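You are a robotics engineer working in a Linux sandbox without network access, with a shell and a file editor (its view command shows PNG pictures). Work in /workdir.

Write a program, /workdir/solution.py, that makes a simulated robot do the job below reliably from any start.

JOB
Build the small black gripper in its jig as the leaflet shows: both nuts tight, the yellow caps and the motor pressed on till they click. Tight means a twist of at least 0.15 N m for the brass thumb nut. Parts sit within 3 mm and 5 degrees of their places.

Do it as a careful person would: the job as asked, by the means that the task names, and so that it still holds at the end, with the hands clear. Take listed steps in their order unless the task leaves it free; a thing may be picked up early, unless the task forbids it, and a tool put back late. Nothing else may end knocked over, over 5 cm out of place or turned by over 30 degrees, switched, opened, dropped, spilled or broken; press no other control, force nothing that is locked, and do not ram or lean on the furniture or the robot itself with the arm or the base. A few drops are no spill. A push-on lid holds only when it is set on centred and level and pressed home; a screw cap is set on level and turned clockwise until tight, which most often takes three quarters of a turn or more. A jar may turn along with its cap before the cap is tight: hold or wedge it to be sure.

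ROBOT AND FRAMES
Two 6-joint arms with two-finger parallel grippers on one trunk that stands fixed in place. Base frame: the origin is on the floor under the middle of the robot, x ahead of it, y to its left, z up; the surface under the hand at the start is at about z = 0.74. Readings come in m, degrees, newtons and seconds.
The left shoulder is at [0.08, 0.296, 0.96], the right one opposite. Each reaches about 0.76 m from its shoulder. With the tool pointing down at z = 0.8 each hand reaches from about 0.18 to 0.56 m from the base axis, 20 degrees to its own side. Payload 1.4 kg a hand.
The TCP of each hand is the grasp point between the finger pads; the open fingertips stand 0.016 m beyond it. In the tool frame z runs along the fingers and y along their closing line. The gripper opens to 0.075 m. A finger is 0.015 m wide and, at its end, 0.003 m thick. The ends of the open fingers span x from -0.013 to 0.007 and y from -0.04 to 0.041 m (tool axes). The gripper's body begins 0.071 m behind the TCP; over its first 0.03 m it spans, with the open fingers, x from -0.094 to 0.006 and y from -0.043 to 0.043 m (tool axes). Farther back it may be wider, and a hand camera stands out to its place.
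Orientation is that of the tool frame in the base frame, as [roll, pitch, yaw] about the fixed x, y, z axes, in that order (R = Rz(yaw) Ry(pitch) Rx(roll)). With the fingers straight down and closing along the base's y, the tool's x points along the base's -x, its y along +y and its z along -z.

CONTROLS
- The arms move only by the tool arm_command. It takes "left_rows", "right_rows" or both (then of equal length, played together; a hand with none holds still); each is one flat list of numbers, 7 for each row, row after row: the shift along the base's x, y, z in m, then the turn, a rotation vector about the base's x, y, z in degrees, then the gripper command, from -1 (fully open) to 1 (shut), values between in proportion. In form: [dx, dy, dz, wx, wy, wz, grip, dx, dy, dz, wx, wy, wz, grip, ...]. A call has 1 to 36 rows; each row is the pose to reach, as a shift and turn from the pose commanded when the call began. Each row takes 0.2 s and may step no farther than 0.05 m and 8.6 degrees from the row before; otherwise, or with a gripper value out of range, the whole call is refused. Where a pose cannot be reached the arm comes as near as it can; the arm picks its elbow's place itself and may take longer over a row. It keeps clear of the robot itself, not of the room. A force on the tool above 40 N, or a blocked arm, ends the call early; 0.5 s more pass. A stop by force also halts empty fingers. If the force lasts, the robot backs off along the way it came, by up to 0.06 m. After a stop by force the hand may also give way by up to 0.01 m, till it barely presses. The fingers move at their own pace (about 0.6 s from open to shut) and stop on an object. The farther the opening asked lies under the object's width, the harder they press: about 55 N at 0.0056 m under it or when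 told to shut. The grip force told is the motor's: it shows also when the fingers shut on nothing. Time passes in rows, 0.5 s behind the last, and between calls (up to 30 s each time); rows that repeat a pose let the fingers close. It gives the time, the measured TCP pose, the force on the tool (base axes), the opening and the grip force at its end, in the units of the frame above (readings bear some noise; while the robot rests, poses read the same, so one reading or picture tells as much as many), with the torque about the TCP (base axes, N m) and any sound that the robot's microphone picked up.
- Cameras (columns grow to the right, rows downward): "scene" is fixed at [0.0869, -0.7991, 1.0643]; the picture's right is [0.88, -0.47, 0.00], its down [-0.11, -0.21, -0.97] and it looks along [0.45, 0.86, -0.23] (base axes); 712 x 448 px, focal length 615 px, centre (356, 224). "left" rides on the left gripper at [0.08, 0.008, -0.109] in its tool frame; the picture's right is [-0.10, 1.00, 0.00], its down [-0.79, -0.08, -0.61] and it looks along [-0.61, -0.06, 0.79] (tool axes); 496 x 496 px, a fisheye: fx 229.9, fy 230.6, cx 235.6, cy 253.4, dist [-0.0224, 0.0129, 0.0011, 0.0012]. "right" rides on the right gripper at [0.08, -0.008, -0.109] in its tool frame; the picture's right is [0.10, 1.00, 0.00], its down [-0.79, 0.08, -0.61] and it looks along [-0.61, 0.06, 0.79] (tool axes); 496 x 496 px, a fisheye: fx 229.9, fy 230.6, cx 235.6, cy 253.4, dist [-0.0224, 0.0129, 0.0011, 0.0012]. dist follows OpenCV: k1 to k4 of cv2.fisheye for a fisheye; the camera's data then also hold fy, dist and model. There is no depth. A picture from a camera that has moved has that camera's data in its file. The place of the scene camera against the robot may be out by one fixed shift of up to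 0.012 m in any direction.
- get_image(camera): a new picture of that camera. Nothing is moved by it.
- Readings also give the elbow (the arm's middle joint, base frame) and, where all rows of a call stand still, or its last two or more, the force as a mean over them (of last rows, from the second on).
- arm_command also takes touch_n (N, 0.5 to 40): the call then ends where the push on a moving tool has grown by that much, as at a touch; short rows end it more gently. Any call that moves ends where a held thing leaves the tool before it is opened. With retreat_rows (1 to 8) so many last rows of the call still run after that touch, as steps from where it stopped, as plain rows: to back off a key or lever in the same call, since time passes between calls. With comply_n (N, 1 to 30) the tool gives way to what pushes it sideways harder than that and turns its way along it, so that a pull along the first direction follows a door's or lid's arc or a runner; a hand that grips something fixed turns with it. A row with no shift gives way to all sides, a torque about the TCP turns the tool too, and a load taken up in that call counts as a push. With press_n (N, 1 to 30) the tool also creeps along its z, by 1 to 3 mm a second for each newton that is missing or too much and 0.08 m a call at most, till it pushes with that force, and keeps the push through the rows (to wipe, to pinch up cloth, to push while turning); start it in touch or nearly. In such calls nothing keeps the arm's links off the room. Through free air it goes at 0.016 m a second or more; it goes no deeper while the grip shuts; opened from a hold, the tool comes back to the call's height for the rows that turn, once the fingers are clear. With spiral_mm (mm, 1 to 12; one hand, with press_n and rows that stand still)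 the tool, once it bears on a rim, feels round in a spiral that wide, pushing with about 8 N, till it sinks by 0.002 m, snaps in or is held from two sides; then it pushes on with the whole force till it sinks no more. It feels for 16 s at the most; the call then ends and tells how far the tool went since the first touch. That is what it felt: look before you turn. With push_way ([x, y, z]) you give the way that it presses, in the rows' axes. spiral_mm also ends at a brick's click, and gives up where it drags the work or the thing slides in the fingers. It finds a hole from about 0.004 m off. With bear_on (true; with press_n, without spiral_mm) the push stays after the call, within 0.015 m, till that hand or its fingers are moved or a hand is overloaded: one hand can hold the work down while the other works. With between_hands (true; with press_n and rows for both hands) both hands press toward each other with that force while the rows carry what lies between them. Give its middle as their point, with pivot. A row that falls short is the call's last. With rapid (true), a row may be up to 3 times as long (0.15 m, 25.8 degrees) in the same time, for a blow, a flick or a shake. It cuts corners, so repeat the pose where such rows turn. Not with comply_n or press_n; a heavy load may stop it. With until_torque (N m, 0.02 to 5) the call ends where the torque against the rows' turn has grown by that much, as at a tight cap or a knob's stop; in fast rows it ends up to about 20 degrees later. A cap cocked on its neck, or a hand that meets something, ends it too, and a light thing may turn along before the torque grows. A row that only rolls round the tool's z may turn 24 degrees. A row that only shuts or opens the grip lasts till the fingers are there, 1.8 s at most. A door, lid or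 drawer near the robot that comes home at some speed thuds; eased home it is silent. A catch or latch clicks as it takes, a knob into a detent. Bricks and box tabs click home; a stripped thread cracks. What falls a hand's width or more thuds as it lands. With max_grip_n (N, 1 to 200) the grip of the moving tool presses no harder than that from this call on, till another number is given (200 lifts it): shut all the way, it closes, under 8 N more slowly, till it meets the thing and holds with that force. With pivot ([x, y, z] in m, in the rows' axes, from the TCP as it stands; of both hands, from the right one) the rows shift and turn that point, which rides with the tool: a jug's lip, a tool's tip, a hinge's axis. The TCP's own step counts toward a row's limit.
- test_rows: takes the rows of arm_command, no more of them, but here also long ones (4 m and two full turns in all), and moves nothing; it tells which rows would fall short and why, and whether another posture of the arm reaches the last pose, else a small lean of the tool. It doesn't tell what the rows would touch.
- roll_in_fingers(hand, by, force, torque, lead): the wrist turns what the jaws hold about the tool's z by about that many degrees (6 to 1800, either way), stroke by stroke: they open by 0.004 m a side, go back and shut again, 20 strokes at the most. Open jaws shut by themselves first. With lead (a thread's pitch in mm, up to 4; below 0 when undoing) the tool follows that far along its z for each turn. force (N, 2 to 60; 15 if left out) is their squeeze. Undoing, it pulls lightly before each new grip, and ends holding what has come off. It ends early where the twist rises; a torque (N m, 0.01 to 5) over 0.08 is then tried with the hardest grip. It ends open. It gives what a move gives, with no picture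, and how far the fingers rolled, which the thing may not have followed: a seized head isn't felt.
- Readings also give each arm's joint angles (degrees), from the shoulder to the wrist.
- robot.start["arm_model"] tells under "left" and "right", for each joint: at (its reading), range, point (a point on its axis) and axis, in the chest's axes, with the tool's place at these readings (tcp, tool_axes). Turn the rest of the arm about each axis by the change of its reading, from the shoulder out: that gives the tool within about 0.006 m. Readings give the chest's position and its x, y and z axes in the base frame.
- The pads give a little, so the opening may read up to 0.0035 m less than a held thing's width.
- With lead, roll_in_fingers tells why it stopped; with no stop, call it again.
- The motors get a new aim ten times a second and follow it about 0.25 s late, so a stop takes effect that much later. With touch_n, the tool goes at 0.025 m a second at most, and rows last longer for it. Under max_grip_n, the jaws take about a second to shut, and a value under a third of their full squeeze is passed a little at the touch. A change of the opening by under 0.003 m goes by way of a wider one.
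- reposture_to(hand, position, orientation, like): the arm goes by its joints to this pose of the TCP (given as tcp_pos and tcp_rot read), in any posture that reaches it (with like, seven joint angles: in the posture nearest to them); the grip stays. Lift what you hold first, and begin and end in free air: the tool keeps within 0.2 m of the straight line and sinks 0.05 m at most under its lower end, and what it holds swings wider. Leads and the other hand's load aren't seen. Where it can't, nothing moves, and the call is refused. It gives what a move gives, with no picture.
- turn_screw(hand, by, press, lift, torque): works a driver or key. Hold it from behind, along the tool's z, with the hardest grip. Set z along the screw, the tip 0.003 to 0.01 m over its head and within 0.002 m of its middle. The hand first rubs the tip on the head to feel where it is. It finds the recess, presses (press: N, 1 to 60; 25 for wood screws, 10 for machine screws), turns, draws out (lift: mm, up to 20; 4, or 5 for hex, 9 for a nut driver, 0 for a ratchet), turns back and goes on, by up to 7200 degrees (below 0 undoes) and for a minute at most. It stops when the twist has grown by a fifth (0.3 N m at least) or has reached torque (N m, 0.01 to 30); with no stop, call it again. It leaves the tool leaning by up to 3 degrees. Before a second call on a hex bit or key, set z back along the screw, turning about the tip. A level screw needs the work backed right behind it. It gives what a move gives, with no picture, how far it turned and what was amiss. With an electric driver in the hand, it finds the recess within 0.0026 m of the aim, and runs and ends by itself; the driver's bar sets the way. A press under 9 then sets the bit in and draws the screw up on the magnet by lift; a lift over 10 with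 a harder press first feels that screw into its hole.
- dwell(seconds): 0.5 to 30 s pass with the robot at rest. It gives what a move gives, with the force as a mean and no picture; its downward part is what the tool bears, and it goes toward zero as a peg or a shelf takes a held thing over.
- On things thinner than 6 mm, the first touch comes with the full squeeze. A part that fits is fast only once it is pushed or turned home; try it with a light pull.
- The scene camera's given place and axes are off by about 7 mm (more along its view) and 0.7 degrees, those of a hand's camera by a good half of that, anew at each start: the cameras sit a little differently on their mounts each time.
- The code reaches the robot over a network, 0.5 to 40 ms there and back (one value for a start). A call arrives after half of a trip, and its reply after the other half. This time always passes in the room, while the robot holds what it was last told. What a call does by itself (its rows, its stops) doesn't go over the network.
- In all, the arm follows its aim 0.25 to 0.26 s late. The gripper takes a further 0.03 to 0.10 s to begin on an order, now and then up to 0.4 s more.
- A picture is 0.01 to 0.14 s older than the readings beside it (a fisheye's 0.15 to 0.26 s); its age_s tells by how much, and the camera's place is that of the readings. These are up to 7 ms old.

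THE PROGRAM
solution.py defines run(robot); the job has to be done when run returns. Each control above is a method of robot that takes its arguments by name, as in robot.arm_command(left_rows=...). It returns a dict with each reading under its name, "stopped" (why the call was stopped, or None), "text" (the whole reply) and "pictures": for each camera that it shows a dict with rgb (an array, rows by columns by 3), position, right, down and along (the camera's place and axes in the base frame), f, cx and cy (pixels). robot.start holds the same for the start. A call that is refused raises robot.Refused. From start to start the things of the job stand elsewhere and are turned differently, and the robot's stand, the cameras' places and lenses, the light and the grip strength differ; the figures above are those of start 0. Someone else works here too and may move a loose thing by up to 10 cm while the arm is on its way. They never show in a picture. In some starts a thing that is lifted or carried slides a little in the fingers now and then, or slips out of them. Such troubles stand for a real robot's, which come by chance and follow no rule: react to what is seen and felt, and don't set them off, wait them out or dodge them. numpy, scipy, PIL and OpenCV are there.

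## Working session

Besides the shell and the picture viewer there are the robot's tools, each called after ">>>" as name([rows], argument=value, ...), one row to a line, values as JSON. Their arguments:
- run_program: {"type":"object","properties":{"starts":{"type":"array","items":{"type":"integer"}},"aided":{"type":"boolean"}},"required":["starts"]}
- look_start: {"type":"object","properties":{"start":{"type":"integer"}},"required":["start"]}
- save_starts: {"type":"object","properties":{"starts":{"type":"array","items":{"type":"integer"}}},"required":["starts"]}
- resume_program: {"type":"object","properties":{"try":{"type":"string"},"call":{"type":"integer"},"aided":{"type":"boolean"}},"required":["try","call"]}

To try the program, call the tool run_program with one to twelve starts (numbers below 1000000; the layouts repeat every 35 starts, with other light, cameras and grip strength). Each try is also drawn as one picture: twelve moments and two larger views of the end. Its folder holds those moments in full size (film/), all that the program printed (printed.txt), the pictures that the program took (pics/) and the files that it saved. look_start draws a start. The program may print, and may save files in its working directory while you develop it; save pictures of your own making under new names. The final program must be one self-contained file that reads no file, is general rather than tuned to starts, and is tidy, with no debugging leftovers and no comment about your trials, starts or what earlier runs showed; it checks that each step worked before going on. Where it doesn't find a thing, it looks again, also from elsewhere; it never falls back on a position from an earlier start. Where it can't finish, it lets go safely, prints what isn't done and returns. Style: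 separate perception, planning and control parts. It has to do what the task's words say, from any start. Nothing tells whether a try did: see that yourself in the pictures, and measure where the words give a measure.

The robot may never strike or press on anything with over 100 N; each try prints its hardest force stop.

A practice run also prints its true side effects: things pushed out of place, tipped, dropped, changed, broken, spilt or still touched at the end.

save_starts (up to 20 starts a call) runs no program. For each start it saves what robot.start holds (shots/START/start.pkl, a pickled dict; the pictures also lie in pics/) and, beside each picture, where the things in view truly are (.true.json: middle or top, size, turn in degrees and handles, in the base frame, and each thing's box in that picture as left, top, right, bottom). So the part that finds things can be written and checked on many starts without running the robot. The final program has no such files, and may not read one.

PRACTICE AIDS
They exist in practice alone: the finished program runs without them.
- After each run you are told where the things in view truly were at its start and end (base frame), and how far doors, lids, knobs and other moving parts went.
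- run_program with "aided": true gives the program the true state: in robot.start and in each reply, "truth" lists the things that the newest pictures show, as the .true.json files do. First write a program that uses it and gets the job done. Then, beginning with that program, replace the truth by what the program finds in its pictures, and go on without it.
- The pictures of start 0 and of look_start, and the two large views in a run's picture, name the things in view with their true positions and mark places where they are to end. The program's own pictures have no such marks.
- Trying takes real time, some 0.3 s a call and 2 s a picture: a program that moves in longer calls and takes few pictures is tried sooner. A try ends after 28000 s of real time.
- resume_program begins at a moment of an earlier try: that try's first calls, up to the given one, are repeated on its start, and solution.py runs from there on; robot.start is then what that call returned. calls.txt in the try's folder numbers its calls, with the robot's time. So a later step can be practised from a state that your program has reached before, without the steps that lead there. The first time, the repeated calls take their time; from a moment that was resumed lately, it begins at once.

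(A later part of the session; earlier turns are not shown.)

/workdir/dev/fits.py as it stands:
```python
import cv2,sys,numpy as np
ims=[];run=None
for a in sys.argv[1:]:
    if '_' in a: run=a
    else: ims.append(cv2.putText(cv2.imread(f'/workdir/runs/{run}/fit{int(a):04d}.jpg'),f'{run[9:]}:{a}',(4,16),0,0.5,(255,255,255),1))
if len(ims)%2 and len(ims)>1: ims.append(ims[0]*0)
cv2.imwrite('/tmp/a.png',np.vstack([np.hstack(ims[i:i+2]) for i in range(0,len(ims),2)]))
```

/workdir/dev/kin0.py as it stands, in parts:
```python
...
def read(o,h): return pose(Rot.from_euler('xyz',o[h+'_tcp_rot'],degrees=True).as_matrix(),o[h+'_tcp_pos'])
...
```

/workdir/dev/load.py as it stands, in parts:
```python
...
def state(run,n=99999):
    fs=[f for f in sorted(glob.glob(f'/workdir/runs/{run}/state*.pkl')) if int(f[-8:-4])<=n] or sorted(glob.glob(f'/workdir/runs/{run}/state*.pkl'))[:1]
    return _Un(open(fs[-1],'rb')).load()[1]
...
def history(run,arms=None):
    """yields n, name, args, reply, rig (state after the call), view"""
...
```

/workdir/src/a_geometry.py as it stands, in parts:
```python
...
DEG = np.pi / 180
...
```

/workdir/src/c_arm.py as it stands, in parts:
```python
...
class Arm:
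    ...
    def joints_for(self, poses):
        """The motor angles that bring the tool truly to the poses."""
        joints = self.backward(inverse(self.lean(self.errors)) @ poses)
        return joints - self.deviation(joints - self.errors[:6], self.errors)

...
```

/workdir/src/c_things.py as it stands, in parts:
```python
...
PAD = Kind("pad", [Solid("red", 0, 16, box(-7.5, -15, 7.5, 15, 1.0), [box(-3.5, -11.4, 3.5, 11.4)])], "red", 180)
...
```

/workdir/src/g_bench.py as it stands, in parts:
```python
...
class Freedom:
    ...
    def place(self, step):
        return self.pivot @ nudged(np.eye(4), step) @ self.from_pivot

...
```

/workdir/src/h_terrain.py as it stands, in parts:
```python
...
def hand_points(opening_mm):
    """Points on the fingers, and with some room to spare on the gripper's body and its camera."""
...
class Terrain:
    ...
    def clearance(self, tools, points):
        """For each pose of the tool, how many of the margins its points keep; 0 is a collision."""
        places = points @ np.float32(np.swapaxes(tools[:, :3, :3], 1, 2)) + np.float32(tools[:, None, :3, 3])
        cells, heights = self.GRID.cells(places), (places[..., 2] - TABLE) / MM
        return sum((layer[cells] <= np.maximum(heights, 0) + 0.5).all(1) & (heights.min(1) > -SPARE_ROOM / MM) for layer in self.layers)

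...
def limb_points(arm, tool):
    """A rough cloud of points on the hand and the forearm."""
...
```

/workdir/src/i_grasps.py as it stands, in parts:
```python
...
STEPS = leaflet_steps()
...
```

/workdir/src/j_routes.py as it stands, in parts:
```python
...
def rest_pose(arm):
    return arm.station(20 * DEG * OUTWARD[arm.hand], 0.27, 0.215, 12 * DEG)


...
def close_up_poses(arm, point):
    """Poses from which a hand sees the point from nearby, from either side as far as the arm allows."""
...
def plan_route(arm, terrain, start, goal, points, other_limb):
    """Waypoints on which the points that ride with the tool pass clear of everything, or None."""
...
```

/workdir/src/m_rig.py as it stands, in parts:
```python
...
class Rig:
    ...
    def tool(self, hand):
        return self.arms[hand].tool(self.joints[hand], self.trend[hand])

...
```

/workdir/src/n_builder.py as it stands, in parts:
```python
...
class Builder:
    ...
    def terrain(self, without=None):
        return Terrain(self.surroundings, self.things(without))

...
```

View /tmp/a.png

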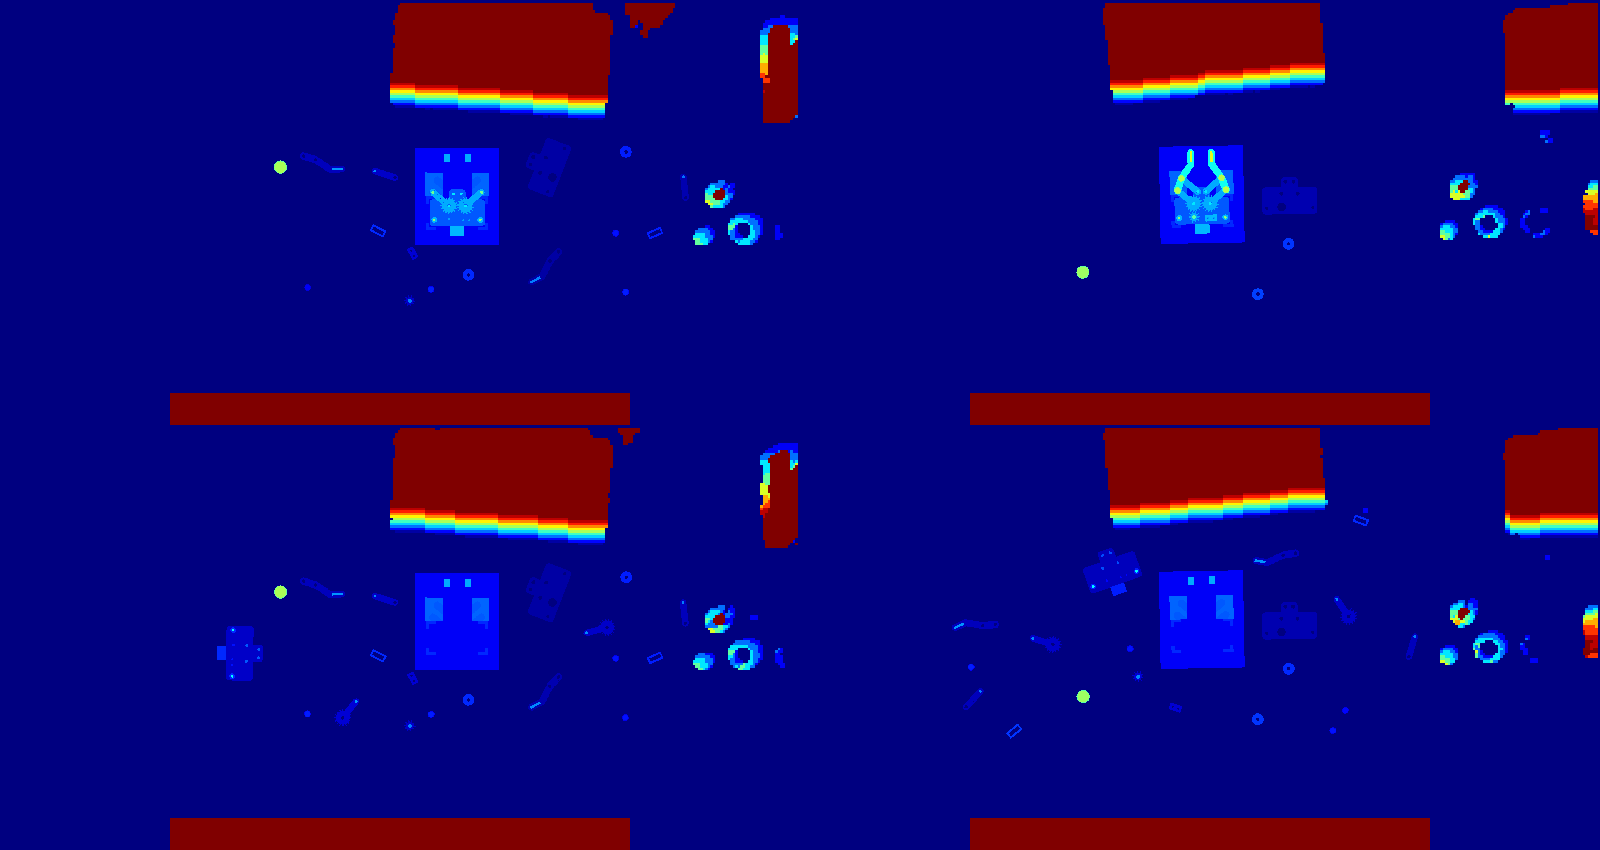

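```bash
cd /workdir; cat src/f_detect.py
```

```text
# ======================================================================================
# Perception: finding the loose parts on the table
# ======================================================================================

# Colours against the table's, as logarithms: brightness, red over green, blue over green.
# Each range has the lowest and the highest values that count in full; brass may glint.
TONES = {
    "black": [((-2.5, -0.35, 0.05), (-0.55, -0.03, 0.5))],
    "steel": [((-0.3, -0.3, 0.16), (0.9, -0.09, 0.5))],
    "brass": [((-0.6, -0.12, -0.35), (0.6, 0.12, -0.125)), ((0.25, -0.15, -0.2), (0.8, -0.05, -0.03))],
    "white": [((0.0, -0.3, 0.15), (0.9, -0.09, 0.5))],
    "yellow": [((-0.3, -0.12, -1.8), (0.6, 0.1, -0.42))],
    "red": [((-2.0, 0.3, -0.05), (-0.3, 1.5, 0.5))],
    "blue": [((-1.2, -1.2, 0.55), (0.1, -0.33, 1.5))],
}
WHOLE_TABLE = Grid((0.16, -0.7), (0.86, 0.7), 2 * MM)
TONE_SOFTNESS = np.array([0.22, 0.08, 0.09], np.float32)


class TopView:
    """Several views laid flat on the table, in colours that are relative to the table's own."""

    def __init__(self, views, grid, height=5 * MM):
        self.views, self.grid = views, grid
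        points = grid.points(height)
        tones, weights = np.zeros(grid.shape + (3,), np.float32), np.zeros(grid.shape, np.float32)
        for view in views:
            pixels = view.pixels_of(points)
            rays = view.camera[:3, 3] - points
            weight = sample(view.free_pixels(), pixels) * (rays[..., 2] / np.sum(rays ** 2, -1)) ** 8
            tones += weight[..., None] * sample(table_tones(view), pixels)
            weights += weight
        self.tones = tones / np.maximum(weights, 1)[..., None]

    def evidence(self, tone):
        gaps = [(np.maximum(low - self.tones, self.tones - high) / TONE_SOFTNESS).max(-1) for low, high in np.float32(TONES[tone])]
        return np.clip(1 - np.min(gaps, 0), 0, 1)

    def candidates(self, kind, most):
        """The poses where the kind's outline best matches its colour, as (match, pose)."""
        evidence, peaks = self.evidence(kind.tone), []
        for yaw, pattern in outline_patterns(kind, self.grid.cell):
            match = cv2.filter2D(evidence, -1, pattern, borderType=cv2.BORDER_CONSTANT)
            tops = (match > 0.25) & (match == cv2.dilate(match, np.ones((9, 9))))
            peaks += [(value, *place, yaw) for value, place in zip(match[tops], self.grid.places[tops])]
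        chosen = []
        for value, x, y, yaw in sorted(peaks, reverse=True):
            if len(chosen) < most and not any(np.hypot(x - other[1], y - other[2]) < 15 * MM
                                              and abs(wrapped(yaw - other[3], kind.period or 1)) < 50 * DEG for other in chosen):
                chosen.append((value, x, y, yaw))
        return [(value, flat_pose(x, y, TABLE, yaw) @ pose(-kind.shape.middle * (1, 1, 0))) for value, x, y, yaw in chosen]


@functools.lru_cache(maxsize=3)
def table_tones(view):
    """The picture in tones that are zero on the bare table."""
    red, green, blue = np.moveaxis(np.log(view.rgb + np.float32(12)), -1, 0)
    tones = np.dstack([green, red - green, blue - green])
    coarse = cv2.resize(tones, None, fx=0.25, fy=0.25, interpolation=cv2.INTER_AREA)
    wood = (view.free_pixels()[2::4, 2::4] > 0) & (coarse[..., 1] - coarse[..., 2] > 0.36)
    table = np.zeros_like(coarse) + np.median(coarse[wood] if wood.any() else coarse.reshape(-1, 3), 0)
    for tolerance in ((0.5, 0.07, 0.09), (0.25, 0.05, 0.06)):
        wood = (length((coarse - table) / tolerance) < 1).astype(np.float32)
        share = cv2.GaussianBlur(wood, (0, 0), 6)[..., None] + 0.02
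        table += cv2.GaussianBlur((coarse - table) * wood[..., None], (0, 0), 6) / share
    return tones - cv2.resize(table, tones.shape[:2])


@functools.lru_cache(maxsize=None)
def outline_patterns(kind, cell):
    """Weights that are positive on the part as seen from above and negative around it, for each turn."""
    reach = cell * np.ceil((kind.shape.radius + 7 * MM) / cell)
    patch = Grid((-reach, -reach), (reach + cell / 2, reach + cell / 2), cell)
    patterns = []
    for yaw in np.linspace(0, kind.period, max(1, round(kind.period * kind.shape.radius / (6 * MM))), endpoint=False):
        inside = kind.shape.height_at(patch.points(0) @ rot_z(yaw) + kind.shape.middle) > 0
        gap = ndimage.distance_transform_edt(~inside) * cell
        around = (gap > 2.5 * MM) & (gap < 7 * MM)
        patterns.append((yaw, np.float32(inside / inside.sum() - around / around.sum())))
    return patterns


def nearest_views(views, point, most):
    def sees(view):
        hand, place = view.own_hand(4 * MM)
        into = inverse(view.camera @ place)
        return view.shows(view.pixels_of(point)) and not hand.hides(apply(into, [point]), apply(into, view.camera[:3, 3]))[0]

    return sorted(filter(sees, views), key=lambda view: length(view.camera[:3, 3] - point))[:most]


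def fit_level(kind, guess, views, span=5 * MM, depth=2 * MM, scatter=1.0):
    """A part that rests on the table near the guess, as the views show it."""
    def sighting(view, i):
        return Sighting(view, kind.shape, lambda x: inverse(view.camera) @ nudged(guess, np.r_[x[:3] + x[i:i + 3], 0, 0, x[3]]),
                        [view.own_hand()])

    sightings = [sighting(view, 4 + 3 * i) for i, view in enumerate(views)]
    turn, pitch = min(kind.period / 2, 0.8 * span / kind.shape.radius, 20 * DEG), min(span / 4, 1.5 * MM)
    steps = lattice((span, pitch), (span, pitch), None, (turn, turn / 3) if turn else None)
    start, _ = sweep(sightings, np.zeros(4 + 3 * len(views)), np.pad(steps, ((0, 0), (0, 3 * len(views)))))
    x, _ = align(sightings, [span, span, depth, turn + 1e-6] + [scatter * ARM_SCATTER[0]] * 3 * len(views), start, (4, 3))
    extent = sum(sighting.share.sum() for sighting in sightings)
    return Thing(kind, nudged(guess, np.r_[x[:3], 0, 0, x[3]]), mean_support(sightings), extent)


def fit_either_way(kind, guess, views, **options):
    """As fit_level, but an idler link is also tried end for end, for only its pin tells the ends apart."""
    guesses = [guess, guess @ flat_pose(*2 * kind.shape.middle[:2], 0, np.pi)] if kind is IDLER else [guess]
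    return max((fit_level(kind, guess, views, **options) for guess in guesses), key=lambda part: part.score)


def merit(fit):
    """How many more edges a fit explains than chance would; an upright part is a little likelier."""
    return (fit.score - 0.34) * fit.extent * (1.1 if fit.kind is fit.kind.upright else 1)


def fit_any_side(part, views):
    """The part on that side, and in that pose, which explains the most edges in the views."""
    return max((fit_level(side, flat_pose(*part.middle[:2], TABLE, yaw) @ pose(-side.shape.middle * (1, 1, 0)), views, 12 * MM, 0.3 * MM)
                for side in sides_of(part.kind.upright) for yaw in np.arange(0, side.period or 1e-6, 20 * DEG)), key=merit)


def find_parts(views, grid, wanted, taken):
    """Finds parts on the table, the best first. wanted maps kinds to their number, and taken lists things that are known."""
    flat, found = TopView(views, grid), []
    for kind, count in wanted.items():
        top_view = flat if kind.shown_at < 20 * MM else TopView(views, grid, kind.shown_at)
        for match, guess in top_view.candidates(kind, 2 * count + 3 if kind.period > np.pi else count + 3):
            closest = nearest_views(views, apply(guess, kind.shape.middle), 3)
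            if closest and not any(thing.overlaps(Thing(kind, guess)) for thing in taken):
                found.append(fit_either_way(kind, guess, closest, scatter=2.0))
                found[-1].score *= match
    chosen = []
    for part in sorted(found, key=lambda part: -part.score):
        if part.score > 0.15 and sum(other.kind is part.kind for other in chosen) < wanted[part.kind] \
                and not any(other.overlaps(part) for other in chosen):
            chosen.append(part)
    return chosen


def find_again(part, view, taken, depth):
    """A part on the table as one close view shows it. It may have been moved."""
    seen = fit_either_way(part.kind, part.place, [view], depth=depth)
    if seen.score < 0.55:
        for found in find_parts([view], Grid.around(part.middle, 0.16), {part.kind: 1}, taken):
            rival = fit_level(part.kind, found.place, [view], depth=depth)
            if rival.score > max(seen.score + 0.1, 0.45):
                return rival
    return seen


def bare_table(view, points):
    """For each point: 1 if the view shows bare table behind it, -1 if something else, 0 if nothing."""
    tones = table_tones(view)
    other = length(np.dstack([tones[..., 0] + 0.1, tones[..., 1:]]) / (0.6, 0.08, 0.09)) > 1
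    other = cv2.dilate(cv2.medianBlur(other.astype(np.uint8), 3), np.ones((3, 3)))
    verdicts = view.free_pixels() * (1 - 2 * other.astype(np.float32))
    return np.array([sample(verdicts, view.pixels_of(layer)) for layer in points]).round().astype(np.int8)


def survey_surroundings(views, grid, things):
    """Where the table is, and the heights of all on it that is not among the things.

    Space is free where some view shows bare table through it. Thin shiny things escape that
    test, so the middle of every broad patch counts as tall. A leaflet is a ramp.
    """
    layers = [grid.points(level) for level in np.arange(0, 0.1, 0.01)]
    free, solid = np.zeros((2, len(layers)) + grid.shape, bool)
    for view in views:
        verdicts = bare_table(view, layers)
        free, solid = free | (verdicts > 0), solid | (verdicts < 0)
    beyond_front = np.maximum.accumulate(free[0].mean(1) > 0.3)
    within_left = np.maximum.accumulate(free[0].mean(0)[::-1] > 0.3)[::-1]
    table = ndimage.binary_erosion(np.outer(beyond_front, within_left), iterations=3, border_value=1)
    known = np.zeros(grid.shape, bool)
    for thing in things:
        known[grid.cells(apply(thing.place, thing.kind.shape.sole))] = True
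    unknown = table & solid[0] & ~free[0] & ~ndimage.binary_dilation(known, iterations=2)
    unknown = ndimage.binary_opening(ndimage.binary_closing(unknown), np.ones((2, 2)))
    heights = np.logical_and.accumulate(~free, 0).sum(0) * 0.01 * unknown
    broad = ndimage.distance_transform_edt(unknown) * grid.cell > 0.021
    heights[ndimage.binary_dilation(broad) | (heights > 0.095)] = 0.2
    blobs, count = ndimage.label(unknown)
    for blob in (blobs == number for number in range(1, count + 1)):
        if blob.sum() * grid.cell ** 2 > 0.02:
            ramp = (np.cumsum(blob, 0) - 1) * grid.cell / np.tan(LEAFLET_LEAN)
            heights[blob] = ndimage.maximum_filter1d(ramp, 9, 1)[blob] + 3 * MM
    return table, heights
```

```bash
cd /workdir; cat > dev/noway.py <<'E'
exec(open('/workdir/dev/load.py').read())
b=state('034_start153',724);pad=[p for p in b.loose if p.kind.upright is PAD][0];T=b.terrain(pad);arm=b.arms['right']
for n,name,k,o,rig,v in history('034_start153'):
    if n==712: break
start=rig.tool('right');print(arm.joints_for(start)/DEG, rig.tool('left')[:3,3])
for goal in close_up_poses(arm,(b.jig.place@STEPS['left pad'].seat)[:3,3])+[rest_pose(arm)]:
    J=arm.joints_for(np.array([start,goal]));print(J[1]/DEG)
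    tools=np.array([arm.tool(j) for j in np.linspace(*J,12)]);print(tools[:,2,3],T.clearance(tools,hand_points(75)))
    print(plan_route(arm,T,start,goal,hand_points(75),cKDTree(limb_points(b.arms['left'],rig.tool('left')))) is not None)
E
python dev/noway.py; W=170 dev/lg 034_start153 800 1100 | grep -v "stir\|touch\|held\|peck\|seated" | head -50
```

```text
[-47.03  18.05 134.57  -5.61 -16.29 -26.52] [0.32 0.39 0.96]
[-20.4   -1.57 111.73  62.11   0.78  -4.41]
[0.81 0.82 0.83 0.84 0.85 0.86 0.88 0.89 0.91 0.92 0.94 0.95] [3 3 3 3 3 3 3 3 3 3 3 3]
True
803 == left pad left 15.00 45.00 True 4.55
806 hover [1.5 -5.8 -.6 0] .71
810 floor 2.07 [.9 7.5 2.0 .4 -.5 -1.4]
814 shut 14.20 [-2.9 0 -1.7 0 .3 0] [1.4 -.1 -.6 -.1 .4 -.1] .53 
819 watch [3.1 -.4 -.9 -.1 -1.0 -.2] seat [1.2 -.4 0] cam [-.1 -.8 .7]
822 watch [3.4 -.4 -.8 -.2 -1.5 -.1] seat [1.2 -.6 0] cam [.1 -.4 .8]
841 SAVED left pad t=1350
841 == right pad right 15.00 40.00 True 3.38
845 hover [-4.3 -.8 .5 .1] .46
849 floor .43 [.4 .5 2.0 .3 .2 .1]
853 shut 15.20 [.2 0 .4 0 .1 0] [-.7 0 .2 0 -.1 0] .31 
858 watch [-.5 0 .1 0 -.4 .1] seat [1.3 .1 0] cam [-6.5 -2.9 -.2]
858 setback a pose is out of reach
861 set [.6 -.4 -1.0 0 -.1 0] 15.20
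867 setback the part has come out of its seat
879 SAVED right pad t=1406
886 search .32 [672.3 16.8 755.2] .44 [0 -1.0 0] 
918 search .16 [659.7 1.0 755.1] .30 [0 -1.0 0] 
938 onwork .69 [635.8 17.6 781.2] .63 [0 0 1.0] .70 
938 NOTE resurvey 0
938 == left pad left 15.00 45.00 False 6.58
941 perched [1.0 -.1 .4 -.8 -1.7 -.5] .70 
947 shut 14.00 [-1.4 0 -1.5 0 .1 0] [-.2 -.1 -.6 0 .4 .2] .52 
953 set [1.5 -1.8 1.1 -.7 .1 .1] 14.00
957 == left pad left 15.00 45.00 True 4.55
960 hover [2.1 -5.2 -.6 -.6] .69
964 floor 2.90 [-1.1 8.9 2.1 .8 -.4 -.3]
968 shut 13.80 [-.3 0 -.5 0 .4 0] [1.5 .1 -1.6 -.1 .9 -.1] .48 
973 watch [3.6 -.4 -2.2 0 .1 -.3] seat [2.2 -.9 0] cam [-.1 -.6 .6]
976 watch [4.1 -.4 -2.0 -.1 -.8 -.2] seat [2.4 -1.0 0] cam [.3 .2 .7]
998 watch [3.8 -.3 -1.9 -.1 -1.0 -.2] seat [2.1 -1.7 0] cam [.1 .6 .6]
1009 SAVED left pad t=1651
1009 == right pad right 15.00 40.00 True 3.38
1013 hover [-4.1 -.8 .6 -.2] .44
1017 floor .31 [.3 -.9 2.0 .2 .3 0]
1021 shut 15.20 [.9 0 .3 0 0 0] [-.3 .1 .1 0 -.2 -.1] .32 
1026 NOTE slid
1026 watch [-.6 .1 2.8 -.1 11.5 -.1] seat [.9 0 0] cam [-6.9 -2.6 .4]
1029 watch [-.8 .1 2.7 -.1 11.8 -.2] seat [1.2 .1 0] cam [-.7 .3 1.2]
1051 watch [-.7 .1 2.7 0 12.1 -.3] seat [1.4 .1 0] cam [-.1 -.6 1.4]
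1073 watch [-.8 .1 2.8 -.2 11.6 -.1] seat [-.3 -.8 0] cam [-1.2 .2 1.4]
1091 setback the part does not go on
1097 set [.6 1.3 3.1 .4 -.9 .5] 15.20
```

```bash
cd /workdir; W=150 dev/lg 034_start65 505 830 | grep -v "stir\|touch\|seated" | awk '/peck/{printf "%s ", $0; next}{print}' | sed 's/[0-9]* peck//g' | cut -c1-420; echo; dev/st 034_start146 "left pad" | grep -v "stir" | awk '/peck/{printf "%s ", $0; next}{print}' | sed 's/[0-9]* peck//g' | cut -c1-420
```

```text
506 [t=771] heard: snap
 [0 0 0] [-1.1 .8 .1] 510 SAVED right gear cap t=776
510 == left pad right 15.00 35.00 True 1.84
513 hover [.6 4.1 -1.3 -.5] .65
517 floor 1.06 [-1.4 -3.6 2.0 .1 -.3 .7]
521 shut 14.00 [.1 0 -.3 0 0 0] [1.4 .1 -.5 -.1 .3 -.1] .56 
526 held [2.3 -.1 -1.0 0 .5 -.3] .55 [3.6 0 -1.5 0 .3 -.3] .57
526 watch [2.3 -.1 -1.0 0 .5 -.3] seat [-.2 -.5 0] cam [-.9 .9 .9]
529 held [1.8 -.1 -.8 0 .2 -.4] .55 [2.5 -.1 -1.1 0 .3 -.5] .56
529 watch [1.8 -.1 -.8 0 .2 -.4] seat [-.1 -.4 0] cam [-.9 .7 .7]
 [0 0 0] [-1.8 -1.9 2.1] 540 SAVED left pad t=822
540 == right pad right 15.00 30.00 True 1.61
543 hover [.6 -1.5 -1.2 -.4] .66
547 floor 1.64 [-5.4 .7 2.0 .2 .2 -.3]
552 shut 13.90 [.7 0 .1 0 -.1 0] [2.5 -.3 -.2 .1 .8 -.5] .50 
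557 held [3.1 -.3 -.6 .3 .3 -1.2] .48 [5.1 -.2 -1.6 .3 -.4 -1.2] .52
557 watch [3.1 -.3 -.6 .3 .3 -1.2] seat [.3 -.4 0] cam [-.6 .5 .9]
560 held [2.5 -.3 -.3 .2 1.9 -.9] .50 [2.4 -.3 -.3 .2 2.3 -.9] .50
560 watch [2.5 -.3 -.3 .2 1.9 -.9] seat [.3 -.3 0] cam [-.7 1.3 1.3]
 [0 0 0] [1.6 .4 17.7]  [-1.0 -.5 0] [.5 -.7 17.2]  [1.5 0 0] [4.6 1.6 19.1]  [-.5 1.0 0] [1.6 1.8 18.5]  [.5 -1.5 0] [1.6 -1.1 16.0] 582 held [2.6 -.4 -.4 .3 1.1 -1.0] .46 [3.2 -.3 -.7 .3 1.3 -1.0] .47
582 watch [2.6 -.4 -.4 .3 1.1 -1.0] seat [2.7 1.2 0] cam [-.3 .2 1.2]
 [1.0 1.5 0] [2.0 2.7 17.9]  [-2.0 .5 0] [.9 1.9 18.4]  [2.0 -1.0 0] [1.8 .3 18.0]  [-2.0 -1.5 0] [.4 -.4 16.4]  [2.5 1.0 0] [4.4 1.6 18.4] 604 held [2.9 -.4 -.6 .3 .1 -1.0] .48 [4.2 -.3 -1.2 .3 -.1 -1.0] .47
604 watch [2.9 -.4 -.6 .3 .1 -1.0] seat [3.5 1.6 0] cam [-.3 .5 1.1]
 [-1.5 2.0 0] [.3 3.0 17.8]  [-3.5 0 0] [-1.7 1.3 17.3]  [-.5 -2.5 0] [.1 -1.1 18.1]  [3.5 -.5 0] [4.5 .4 17.7]  [.5 2.5 0] [1.8 2.9 18.1] 622 setback the part does not go on
628 set [-.4 .1 2.5 -.2 .1 .1] 13.90
643 == right pad right 15.00 35.00 True 2.01
646 hover [2.1 -.6 -1.3 1.2] .68
650 floor 1.59 [-6.0 .3 2.0 .1 0 0]
655 shut 13.90 [1.2 0 -.5 0 -.3 0] [4.4 -.3 -.6 .2 -.3 -.5] .52 
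660 held [5.9 -.2 -1.1 .3 -.6 -.9] .49 [7.8 -.1 -1.8 .2 -1.0 -.9] .55
660 watch [5.9 -.2 -1.1 .3 -.6 -.9] seat [3.1 1.9 0] cam [-.8 .6 1.4]
663 held [5.3 -.2 -1.0 .2 -.7 -.8] .51 [6.9 -.1 -1.6 .2 -1.0 -.8] .56
663 watch [5.3 -.2 -1.0 .2 -.7 -.8] seat [3.2 1.9 0] cam [-1.1 1.2 1.0]
 [0 0 0] [.5 .3 15.8]  [-1.0 -.5 0] [.6 .3 15.6]  [1.5 0 0] [2.2 .4 16.5]  [-.5 1.0 0] [1.2 1.1 16.2]  [.5 -1.5 0] [1.9 -.8 16.5] 685 held [5.4 -.1 -.9 .3 -1.1 -.8] .49 [6.9 -.1 -1.5 .2 -1.5 -.8] .54
685 watch [5.4 -.1 -.9 .3 -1.1 -.8] seat [3.8 1.6 0] cam [-.3 .4 1.2]
 [1.0 1.5 0] [3.1 2.0 17.6]  [-2.0 .5 0] [.8 1.1 17.3]  [2.0 -1.0 0] [3.6 -.3 16.7]  [-2.0 -1.5 0] [.1 -1.0 16.8]  [2.5 1.0 0] [4.5 1.7 17.4] 707 held [5.2 -.2 -1.0 .3 -.9 -.9] .51 [6.8 -.1 -1.6 .3 -1.2 -.8] .55
707 watch [5.2 -.2 -1.0 .3 -.9 -.9] seat [3.4 1.2 0] cam [-.8 .5 .8]
 [-1.5 2.0 0] [1.5 2.3 16.9]  [-3.5 0 0] [-1.5 1.0 17.0]  [-.5 -2.5 0] [1.0 -2.8 16.7]  [3.5 -.5 0] [4.8 .2 16.8]  [.5 2.5 0] [2.3 2.9 16.5] 725 setback the part does not go on
731 set [-3.0 0 1.9 -.2 .3 0] 13.90
746 == right pad right 15.00 40.00 True 2.53
749 hover [-.4 -.6 -1.0 1.4] .72
753 floor 1.81 [-4.1 1.5 2.0 .2 .4 -.2]
758 shut 14.00 [.6 0 0 0 -.1 0] [3.8 -.1 -.1 0 -.3 -.3] .52 
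763 held [5.0 -.1 -.4 .1 -.2 -.7] .61 [5.8 0 -.6 .1 -.3 -.7] .63
763 watch [5.0 -.1 -.4 .1 -.2 -.7] seat [3.4 2.0 0] cam [-.6 .7 .9]
766 held [5.3 -.1 -.3 .1 -.3 -.7] .58 [6.2 -.1 -.6 .1 -.4 -.7] .60
766 watch [5.3 -.1 -.3 .1 -.3 -.7] seat [3.3 2.1 0] cam [-1.4 1.7 .8]
 [0 0 0] [1.7 .8 16.6]  [-1.0 -.5 0] [1.6 -.1 16.1]  [1.5 0 0] [2.5 .5 16.1]  [-.5 1.0 0] [1.7 1.4 16.4]  [.5 -1.5 0] [2.4 -.1 16.5] 788 held [5.5 -.1 -.4 .1 -.2 -.6] .60 [6.6 0 -.7 .1 -.4 -.7] .63
788 watch [5.5 -.1 -.4 .1 -.2 -.6] seat [4.0 1.7 0] cam [-.1 -.1 1.0]
 [1.0 1.5 0] [3.6 2.3 17.7]  [-2.0 .5 0] [1.0 .5 16.1]  [2.0 -1.0 0] [3.5 .3 15.8]  [-2.0 -1.5 0] [-.1 -1.0 17.1]  [2.5 1.0 0] [1.7 .3 8.9] 815 SAVED right pad t=1368
815 == cover right 34.00 17.00 False 2.88
818 hover [-.8 -.8 -1.2 -.1] .70
822 floor 3.40 [-5.2 -1.4 -.1 0 .3 .1]
828 shut 33.00 [-.1 0 .3 0 .3 0] [1.7 .2 -2.0 .1 1.5 .4] .63 

615 == left pad right 15.00 50.00 True 5.02
618 hover [.9 -1.5 -.8 -.3] .71
622 floor .09 [-3.2 1.1 2.1 .2 .5 -.1]
626 shut 14.00 [-1.4 0 -.7 0 .5 0] [-3.8 0 .8 -.1 1.9 .1] .52 
631 held [-4.6 -.2 .4 -.2 3.0 .3] .71 [-4.6 -.3 .4 -.2 3.1 .3] .72
631 watch [-4.6 -.2 .4 -.2 3.0 .3] seat [-.3 -.3 0] cam [.3 .4 .6]
634 held [-4.6 -.1 .4 -.1 3.0 .1] .74 [-4.6 -.1 .4 -.1 3.1 .1] .74
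634 watch [-4.6 -.1 .4 -.1 3.0 .1] seat [-.3 -.2 0] cam [.6 -.4 .6]
 [0 0 0] [3.3 1.3 18.0]  [-2.0 0 0] [1.7 1.2 18.1]  [2.0 0 0] [3.8 2.7 18.0]  [-4.0 0 0] [-1.6 1.2 17.6]  [4.0 0 0] [6.8 1.1 17.9] 656 held [-4.4 -.1 .4 -.1 3.0 .1] .78 [-4.4 -.1 .4 -.1 3.2 .1] .79
656 watch [-4.4 -.1 .4 -.1 3.0 .1] seat [1.5 -.6 0] cam [.7 -.5 .7]
 [0 -1.0 0] [2.6 1.6 18.7]  [.5 1.0 0] [4.1 2.5 18.7]  [-2.0 1.0 0] [2.2 1.7 18.2]  [2.5 -1.0 0] [5.9 .7 18.4]  [-2.5 -1.0 0] [.8 .2 17.8] 678 held [-4.3 0 .4 -.1 3.0 0] .75 [-4.3 0 .3 -.1 3.1 .1] .76
678 watch [-4.3 0 .4 -.1 3.0 0] seat [.9 -.5 0] cam [.3 1.0 .7]
 [2.5 1.5 0] [5.5 3.1 17.5]  [-6.0 0 0] [-6.8 -.7 5.1] 692 seated [3.5 -.6 -.4 0 -.4 -.2] .75 right left pad 
```

```bash
cd /workdir; python dev/fits.py 034_start65 560 582 663 788 034_start146 634 678; sed -n '/^PAD/,/^[A-Z]* = Kind/p' src/c_things.py | head; grep -n "FINGER_TAB" src/c_things.py
```

```text
PAD = Kind("pad", [Solid("red", 0, 16, box(-7.5, -15, 7.5, 15, 1.0), [box(-3.5, -11.4, 3.5, 11.4)])], "red", 180)
COVER = Kind("cover", cover_solids(), "black")
17:FINGER_TAB = np.array([-27.9, 67.0])
60:    spine = np.array([(0, 0), IDLER_PIN - GEAR_PIN, (FINGER_TAB[0], 52), (FINGER_TAB[0], 75.5)])
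68:            Solid("black", 7, 25, box(*(FINGER_TAB - (2.7, 11)), *(FINGER_TAB + (2.7, 11))))]
```

View /tmp/a.png

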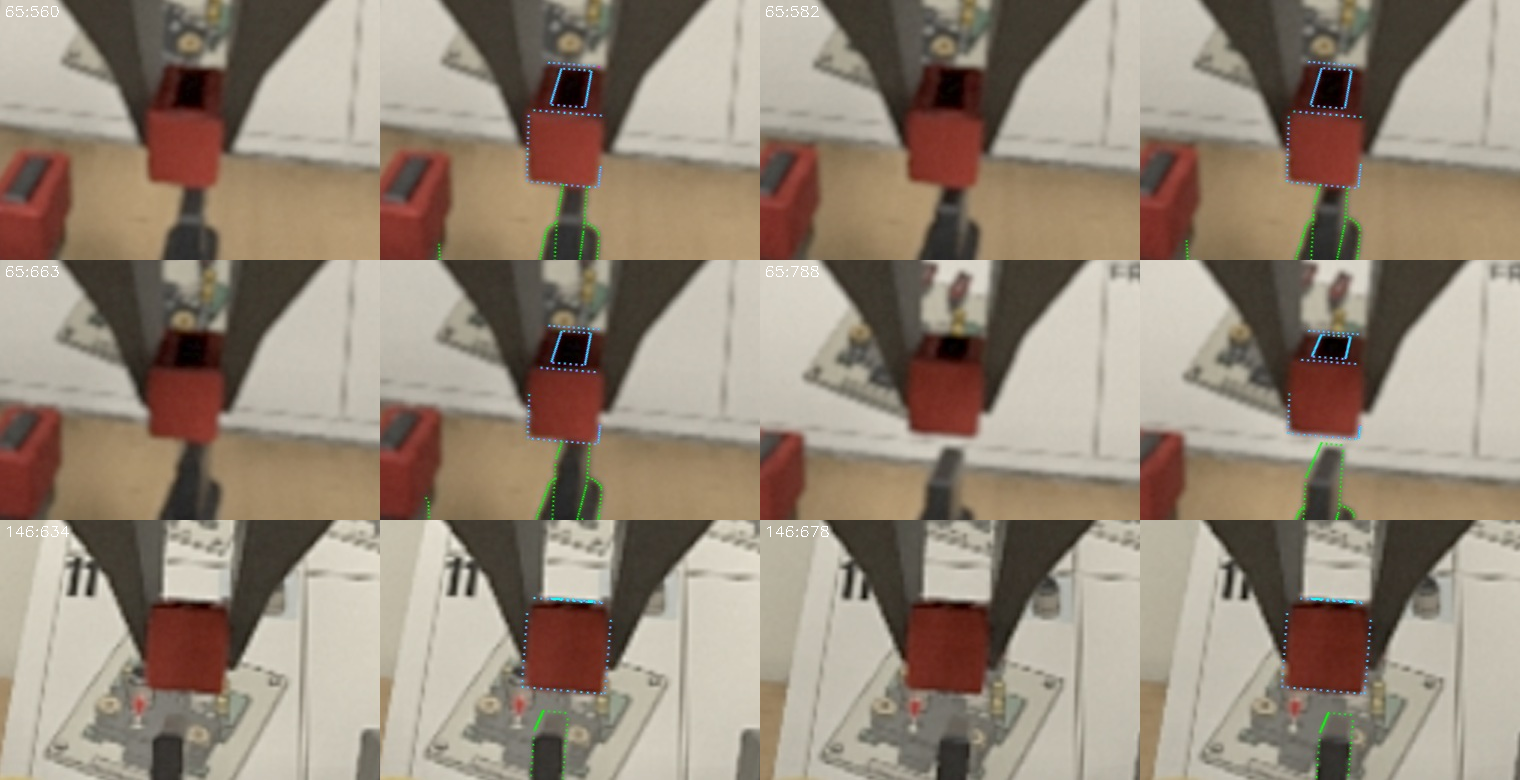

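```bash
cd /workdir; cat > dev/pads.py <<'E'
import re,glob,numpy as np,sys
def vecs(l): return [np.array(v.split(),float) for v in re.findall(r'\[([-0-9. ]+)\]',l)]
rows=[]
for f in sorted(glob.glob('/workdir/runs/0[23]*/log.txt')):
    run=f.split('/')[3]
    if run<'025': continue
    cur=None
    for l in open(f):
        w=l.split()
        if len(w)<2: continue
        if w[1]=='==':
            cur=dict(run=run,n=w[0],lab=' '.join(w[2:-5]),hand=w[-5],width=w[-4],tilt=w[-3],pecks=[],watch=[],held=[]) if w[-2]=='True' and sys.argv[1] in l else None
            if cur: rows.append(cur)
        elif cur:
            if w[1]=='shut' and len(vecs(l))>1: cur['kin'],cur['pick']=vecs(l)[:2]
            if w[1]=='watch': cur['watch'].append(vecs(l))
            if w[1]=='held': cur['held'].append(vecs(l))
            if w[1]=='peck': cur['pecks'].append(vecs(l))
            if w[1]=='seated' and 'seated' not in cur: cur['seated']=vecs(l)[0]
for r in sorted(rows,key=lambda r:(r['width'],float(r['tilt']))):
    if r['pecks'] and 'kin' in r and r['held']:
        P=r['pecks'];W=r['watch']
        print(r['run'][:3],r['run'][9:].ljust(3),r['lab'][0],r['hand'][0],r['width'][:2],r['tilt'][:2],'n=%2d'%len(P),'kin %5.1f pick %5.1f watch %5.1f free %5.1f pitch %4.1f'%(r['kin'][0],r['pick'][0],W[-1][0][0],r['held'][-1][1][0],W[-1][0][4]),'first',P[0][1],'last',P[-1][1] if len(P)>1 else '')
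E
python dev/pads.py pad
```

```text
028 77  l l 15 24 n= 1 kin   0.6 pick   0.2 watch  -0.1 free   3.1 pitch -0.2 first [-0.2 -0.2  6.7] last 
028 77  r l 15 24 n= 1 kin   1.4 pick   3.5 watch   3.1 free   3.0 pitch  3.3 first [-0.1 -0.7  7.1] last 
032 31  l l 15 24 n= 4 kin  -1.9 pick   0.4 watch  -0.1 free   0.9 pitch  3.9 first [ 1.4 -0.4 17. ] last [-2.8  0.9  7.4]
032 34  l l 15 24 n= 1 kin   0.6 pick  -0.4 watch  -0.1 free   1.4 pitch -1.8 first [-0.7 -0.1  7. ] last 
028 70  r r 15 30 n= 1 kin  -0.3 pick   1.6 watch   2.1 free   3.3 pitch  0.7 first [-0.9 -1.4  4.8] last 
028 71  r r 15 30 n= 1 kin   0.2 pick   2.6 watch   2.7 free   3.7 pitch -0.1 first [-0.6 -0.9  4.4] last 
028 72  l l 15 30 n= 2 kin  -0.7 pick   0.3 watch   0.3 free   0.4 pitch  1.6 first [ 1.2 -2.5 15.7] last [-3.1 -1.1  8.1]
028 88  l l 15 30 n= 1 kin   1.3 pick   2.7 watch   3.3 free   4.5 pitch -0.2 first [-1.6  0.5  6.6] last 
032 31  r l 15 30 n= 3 kin  -1.0 pick   0.8 watch   1.5 free   2.1 pitch  2.6 first [ 2.6 -3.2 16.8] last [-2.1  1.7  3.9]
032 33  l r 15 30 n= 1 kin  -0.1 pick   0.9 watch   1.0 free   1.4 pitch  0.9 first [-1.1 -2.2  5.4] last 
034 140 r r 15 30 n= 1 kin  -0.3 pick   2.1 watch   2.4 free   3.4 pitch  1.8 first [-0.8 -0.8  5.6] last 
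034 141 r r 15 30 n= 2 kin  -0.3 pick   1.3 watch   1.7 free   2.4 pitch  0.8 first [ 1.9  0.9 17.3] last [-1.  -0.4  6.1]
034 149 r r 15 30 n= 1 kin   1.9 pick   2.9 watch   2.8 free   2.1 pitch  0.6 first [ 0.3 -0.6  6.4] last 
034 151 r r 15 30 n= 1 kin  -1.2 pick  -0.0 watch   0.4 free   0.6 pitch  0.5 first [-0.1 -1.6  5.7] last 
034 154 r r 15 30 n= 1 kin  -0.8 pick   1.3 watch   1.2 free   1.6 pitch  0.5 first [-0.4 -0.7  7.3] last 
034 65  r r 15 30 n=15 kin   0.7 pick   2.5 watch   2.9 free   4.2 pitch  0.1 first [ 1.6  0.4 17.7] last [ 1.8  2.9 18.1]
028 70  l l 15 35 n= 4 kin  -0.3 pick   2.4 watch   3.0 free   4.0 pitch  1.0 first [ 1.8 -0.9 15. ] last [-0.8 -0.4  8.7]
028 71  l l 15 35 n= 1 kin  -0.4 pick   1.0 watch   1.7 free   2.9 pitch  0.9 first [-0.8 -0.7  5.2] last 
028 72  r l 15 35 n= 2 kin  -1.2 pick  -0.4 watch   0.1 free   1.0 pitch  1.6 first [ 2.5 -1.6 17.7] last [-2.5  0.9  4.3]
028 78  l l 15 35 n= 1 kin  -1.1 pick   0.5 watch   0.7 free   0.7 pitch  0.2 first [-1.4 -0.1  7.3] last 
028 78  r l 15 35 n= 1 kin  -0.4 pick   0.6 watch   0.8 free   1.1 pitch  0.9 first [-0.7  2.1  5.7] last 
028 82  l l 15 35 n= 1 kin  -1.0 pick   1.0 watch   1.5 free   2.1 pitch  1.3 first [-1.5  0.2  5. ] last 
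028 88  r r 15 35 n= 1 kin   0.5 pick   3.1 watch   4.0 free   5.2 pitch  0.5 first [-1.7 -2.3  2.7] last 
028 89  r r 15 35 n= 1 kin   0.7 pick   2.1 watch   2.5 free   2.8 pitch  0.8 first [-0.9 -0.4  5.4] last 
032 122 l l 15 35 n= 1 kin   1.6 pick   4.0 watch   4.8 free   5.8 pitch -0.3 first [-0.7 -0.6  6.2] last 
032 34  r r 15 35 n=15 kin  -1.3 pick  -1.0 watch  -0.9 free  -0.5 pitch  1.2 first [ 2.9  0.6 16.5] last [ 1.7  1.3 17.6]
034 140 l l 15 35 n= 1 kin  -0.6 pick   0.5 watch   1.0 free   1.9 pitch  1.4 first [-1.2 -0.3  5.2] last 
034 140 l l 15 35 n= 1 kin   0.1 pick   1.9 watch   2.6 free   3.0 pitch -0.2 first [ 0.5 -0.8  5.4] last 
034 141 l l 15 35 n= 1 kin  -1.0 pick   0.8 watch   1.0 free   1.4 pitch  1.3 first [-1.1  0.2  6.1] last 
034 149 l r 15 35 n= 1 kin   0.2 pick   2.6 watch   2.3 free   1.5 pitch  0.5 first [-0.1 -1.2  6. ] last 
034 151 l l 15 35 n= 1 kin   1.3 pick   3.3 watch   3.8 free   4.8 pitch  0.6 first [-1.5 -0.2  4.9] last 
034 154 l r 15 35 n= 2 kin  -1.1 pick   1.2 watch   1.6 free   2.5 pitch  0.9 first [ 3.9  1.5 17.7] last [-2.6 -2.   3.7]
034 159 l r 15 35 n= 1 kin   1.0 pick   3.6 watch   3.8 free   3.8 pitch  0.9 first [-1.  -0.9  7. ] last 
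034 159 r r 15 35 n= 1 kin   1.1 pick   2.7 watch   3.3 free   4.0 pitch  0.5 first [-1.3 -0.1  6.1] last 
034 65  l r 15 35 n= 1 kin   0.1 pick   1.4 watch   1.8 free   2.5 pitch  0.2 first [-1.8 -1.9  2.1] last 
034 65  r r 15 35 n=15 kin   1.2 pick   4.4 watch   5.2 free   6.8 pitch -0.9 first [ 0.5  0.3 15.8] last [ 2.3  2.9 16.5]
028 80  r r 15 40 n= 1 kin  -0.2 pick   0.5 watch   1.2 free   1.6 pitch  0.0 first [-1.1 -0.8  5.5] last 
028 82  r l 15 40 n= 1 kin   0.2 pick   1.5 watch   2.2 free   2.9 pitch  0.4 first [-0.1  1.4  7.4] last 
028 83  r r 15 40 n= 1 kin   0.1 pick   1.4 watch   2.4 free   3.4 pitch  0.0 first [ 0.9  0.9 10.3] last 
028 86  l l 15 40 n= 1 kin  -1.1 pick   1.0 watch   1.7 free   2.3 pitch  0.1 first [ 0.1 -0.5  6.5] last 
028 89  l r 15 40 n= 1 kin  -0.2 pick   1.8 watch   2.9 free   3.5 pitch -0.2 first [-0.3 -0.6  9.8] last 
032 118 r r 15 40 n= 1 kin  -0.3 pick   2.6 watch   3.9 free   4.9 pitch -0.5 first [ 0.5 -0.2  4.5] last 
032 121 l l 15 40 n= 1 kin   1.1 pick   1.8 watch   2.7 free   3.6 pitch -0.7 first [ 0.1 -1.   7.4] last 
032 122 r l 15 40 n= 1 kin  -0.1 pick   2.3 watch   1.9 free   1.7 pitch -0.5 first [-1.9  1.8  3.1] last 
032 33  r l 15 40 n= 1 kin  -0.9 pick   1.0 watch   1.8 free   2.4 pitch  0.1 first [-1.6  1.7  3.7] last 
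032 34  r r 15 40 n= 2 kin   0.4 pick   2.6 watch   3.7 free   4.7 pitch  0.5 first [ 1.6  1.  15.6] last [-1.2  1.1 10.2]
033 32  l r 15 40 n= 1 kin  -0.2 pick   0.0 watch   0.8 free   1.7 pitch  0.6 first [-1.9 -2.3  3.3] last 
033 32  l r 15 40 n= 1 kin  -1.2 pick  -0.1 watch   0.9 free   1.9 pitch  0.7 first [-2.  -1.9  6.8] last 
033 32  r r 15 40 n= 1 kin  -0.6 pick   0.6 watch   1.3 free   1.7 pitch  0.2 first [-1.5 -0.4  4.6] last 
034 146 r r 15 40 n= 1 kin   1.1 pick   1.9 watch   2.5 free   2.8 pitch  0.3 first [ 0.2 -1.2  5.9] last 
034 153 r r 15 40 n=15 kin   0.9 pick  -0.3 watch  -0.8 free  -1.0 pitch 11.6 first [ 5.2  1.6 20.4] last [ 4.5  0.7 20.4]
034 153 r r 15 40 n=15 kin  -0.2 pick  -0.2 watch  -0.8 free  -0.9 pitch 11.6 first [ 3.4  0.9 20.8] last [ 4.1  2.  20.3]
034 153 r r 15 40 n=15 kin   0.1 pick  -0.5 watch  -0.8 free  -0.9 pitch 11.5 first [ 3.3  1.8 21. ] last [ 4.1  1.8 20.3]
034 153 r r 15 40 n=15 kin   0.6 pick  -0.6 watch  -1.2 free  -1.5 pitch 11.6 first [ 3.  1. 20.] last [ 3.7  3.6 20.4]
034 156 l l 15 40 n= 2 kin   0.3 pick   2.1 watch   3.1 free   4.1 pitch  0.8 first [ 1.9  0.1 15.1] last [-0.7 -1.2  7.6]
034 65  r r 15 40 n=10 kin   0.6 pick   3.8 watch   5.5 free   6.6 pitch -0.2 first [ 1.7  0.8 16.6] last [1.7 0.3 8.9]
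028 80  l r 15 45 n= 1 kin  -0.5 pick   1.6 watch   2.9 free   3.6 pitch -0.7 first [-1.3 -0.7  7.8] last 
028 83  l l 15 45 n= 1 kin   0.2 pick   3.4 watch   4.3 free  -0.7 pitch  2.2 first [-2.  -2.2  8.5] last 
028 83  l l 15 45 n= 2 kin  -0.5 pick   0.8 watch   1.6 free   2.1 pitch  0.6 first [ 1.5 -0.5 16. ] last [-1.2 -0.   8.6]
028 86  r r 15 45 n=15 kin  -1.0 pick   0.2 watch   1.1 free   1.6 pitch  0.3 first [ 0.2  2.9 16.5] last [ 2.6 -0.8 17. ]
028 86  r r 15 45 n= 2 kin   0.3 pick   1.1 watch   1.4 free   1.6 pitch -0.1 first [ 1.9  0.4 15.5] last [-0.7  0.5  7.7]
032 118 l l 15 45 n= 1 kin  -1.1 pick   0.7 watch   1.2 free   1.5 pitch  0.7 first [-1.4 -0.3  6.3] last 
032 121 r r 15 45 n= 1 kin  -1.3 pick   0.7 watch   1.1 free   1.3 pitch  0.7 first [-0.4 -0.9  3.3] last 
034 153 l l 15 45 n= 1 kin  -1.9 pick   2.3 watch   3.8 free   1.5 pitch  0.9 first [-1.7 -0.3  4.9] last 
034 153 l l 15 45 n= 3 kin  -2.9 pick   1.4 watch   3.4 free   4.5 pitch -1.5 first [ 1.  -0.4 16.7] last [-0.4  0.7  2.9]
034 153 l l 15 45 n= 6 kin  -0.3 pick   1.5 watch   3.8 free   5.3 pitch -1.0 first [ 1.3 -0.3 15.6] last [-0.  -0.   8.8]
034 153 l l 15 45 n= 1 kin  -1.2 pick   1.4 watch   3.0 free   3.8 pitch -0.9 first [0.4 1.2 9.7] last 
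034 153 l l 15 45 n= 1 kin  -0.5 pick   2.6 watch   4.4 free   5.9 pitch -0.3 first [-0.9  0.8  7.6] last 
034 153 l l 15 45 n= 1 kin  -1.7 pick   0.8 watch   2.1 free   3.1 pitch  0.8 first [-2.   1.3  6.3] last 
034 153 l l 15 45 n= 8 kin  -0.7 pick   2.0 watch   3.5 free   2.4 pitch  0.7 first [ 1.9 -1.1 17.9] last [-3.2  1.9  7.1]
034 156 r r 15 45 n= 1 kin   1.5 pick   2.9 watch   3.9 free   4.8 pitch  0.2 first [-0.  -1.   4.8] last 
028 86  r r 15 50 n=15 kin   0.4 pick  -0.3 watch  -0.6 free  -0.7 pitch  1.6 first [ 0.4  1.1 17.4] last [ 3.7 -0.7 17.4]
034 146 l r 15 50 n=12 kin  -1.4 pick  -3.8 watch  -4.3 free  -4.3 pitch  3.0 first [ 3.3  1.3 18. ] last [-6.8 -0.7  5.1]
```

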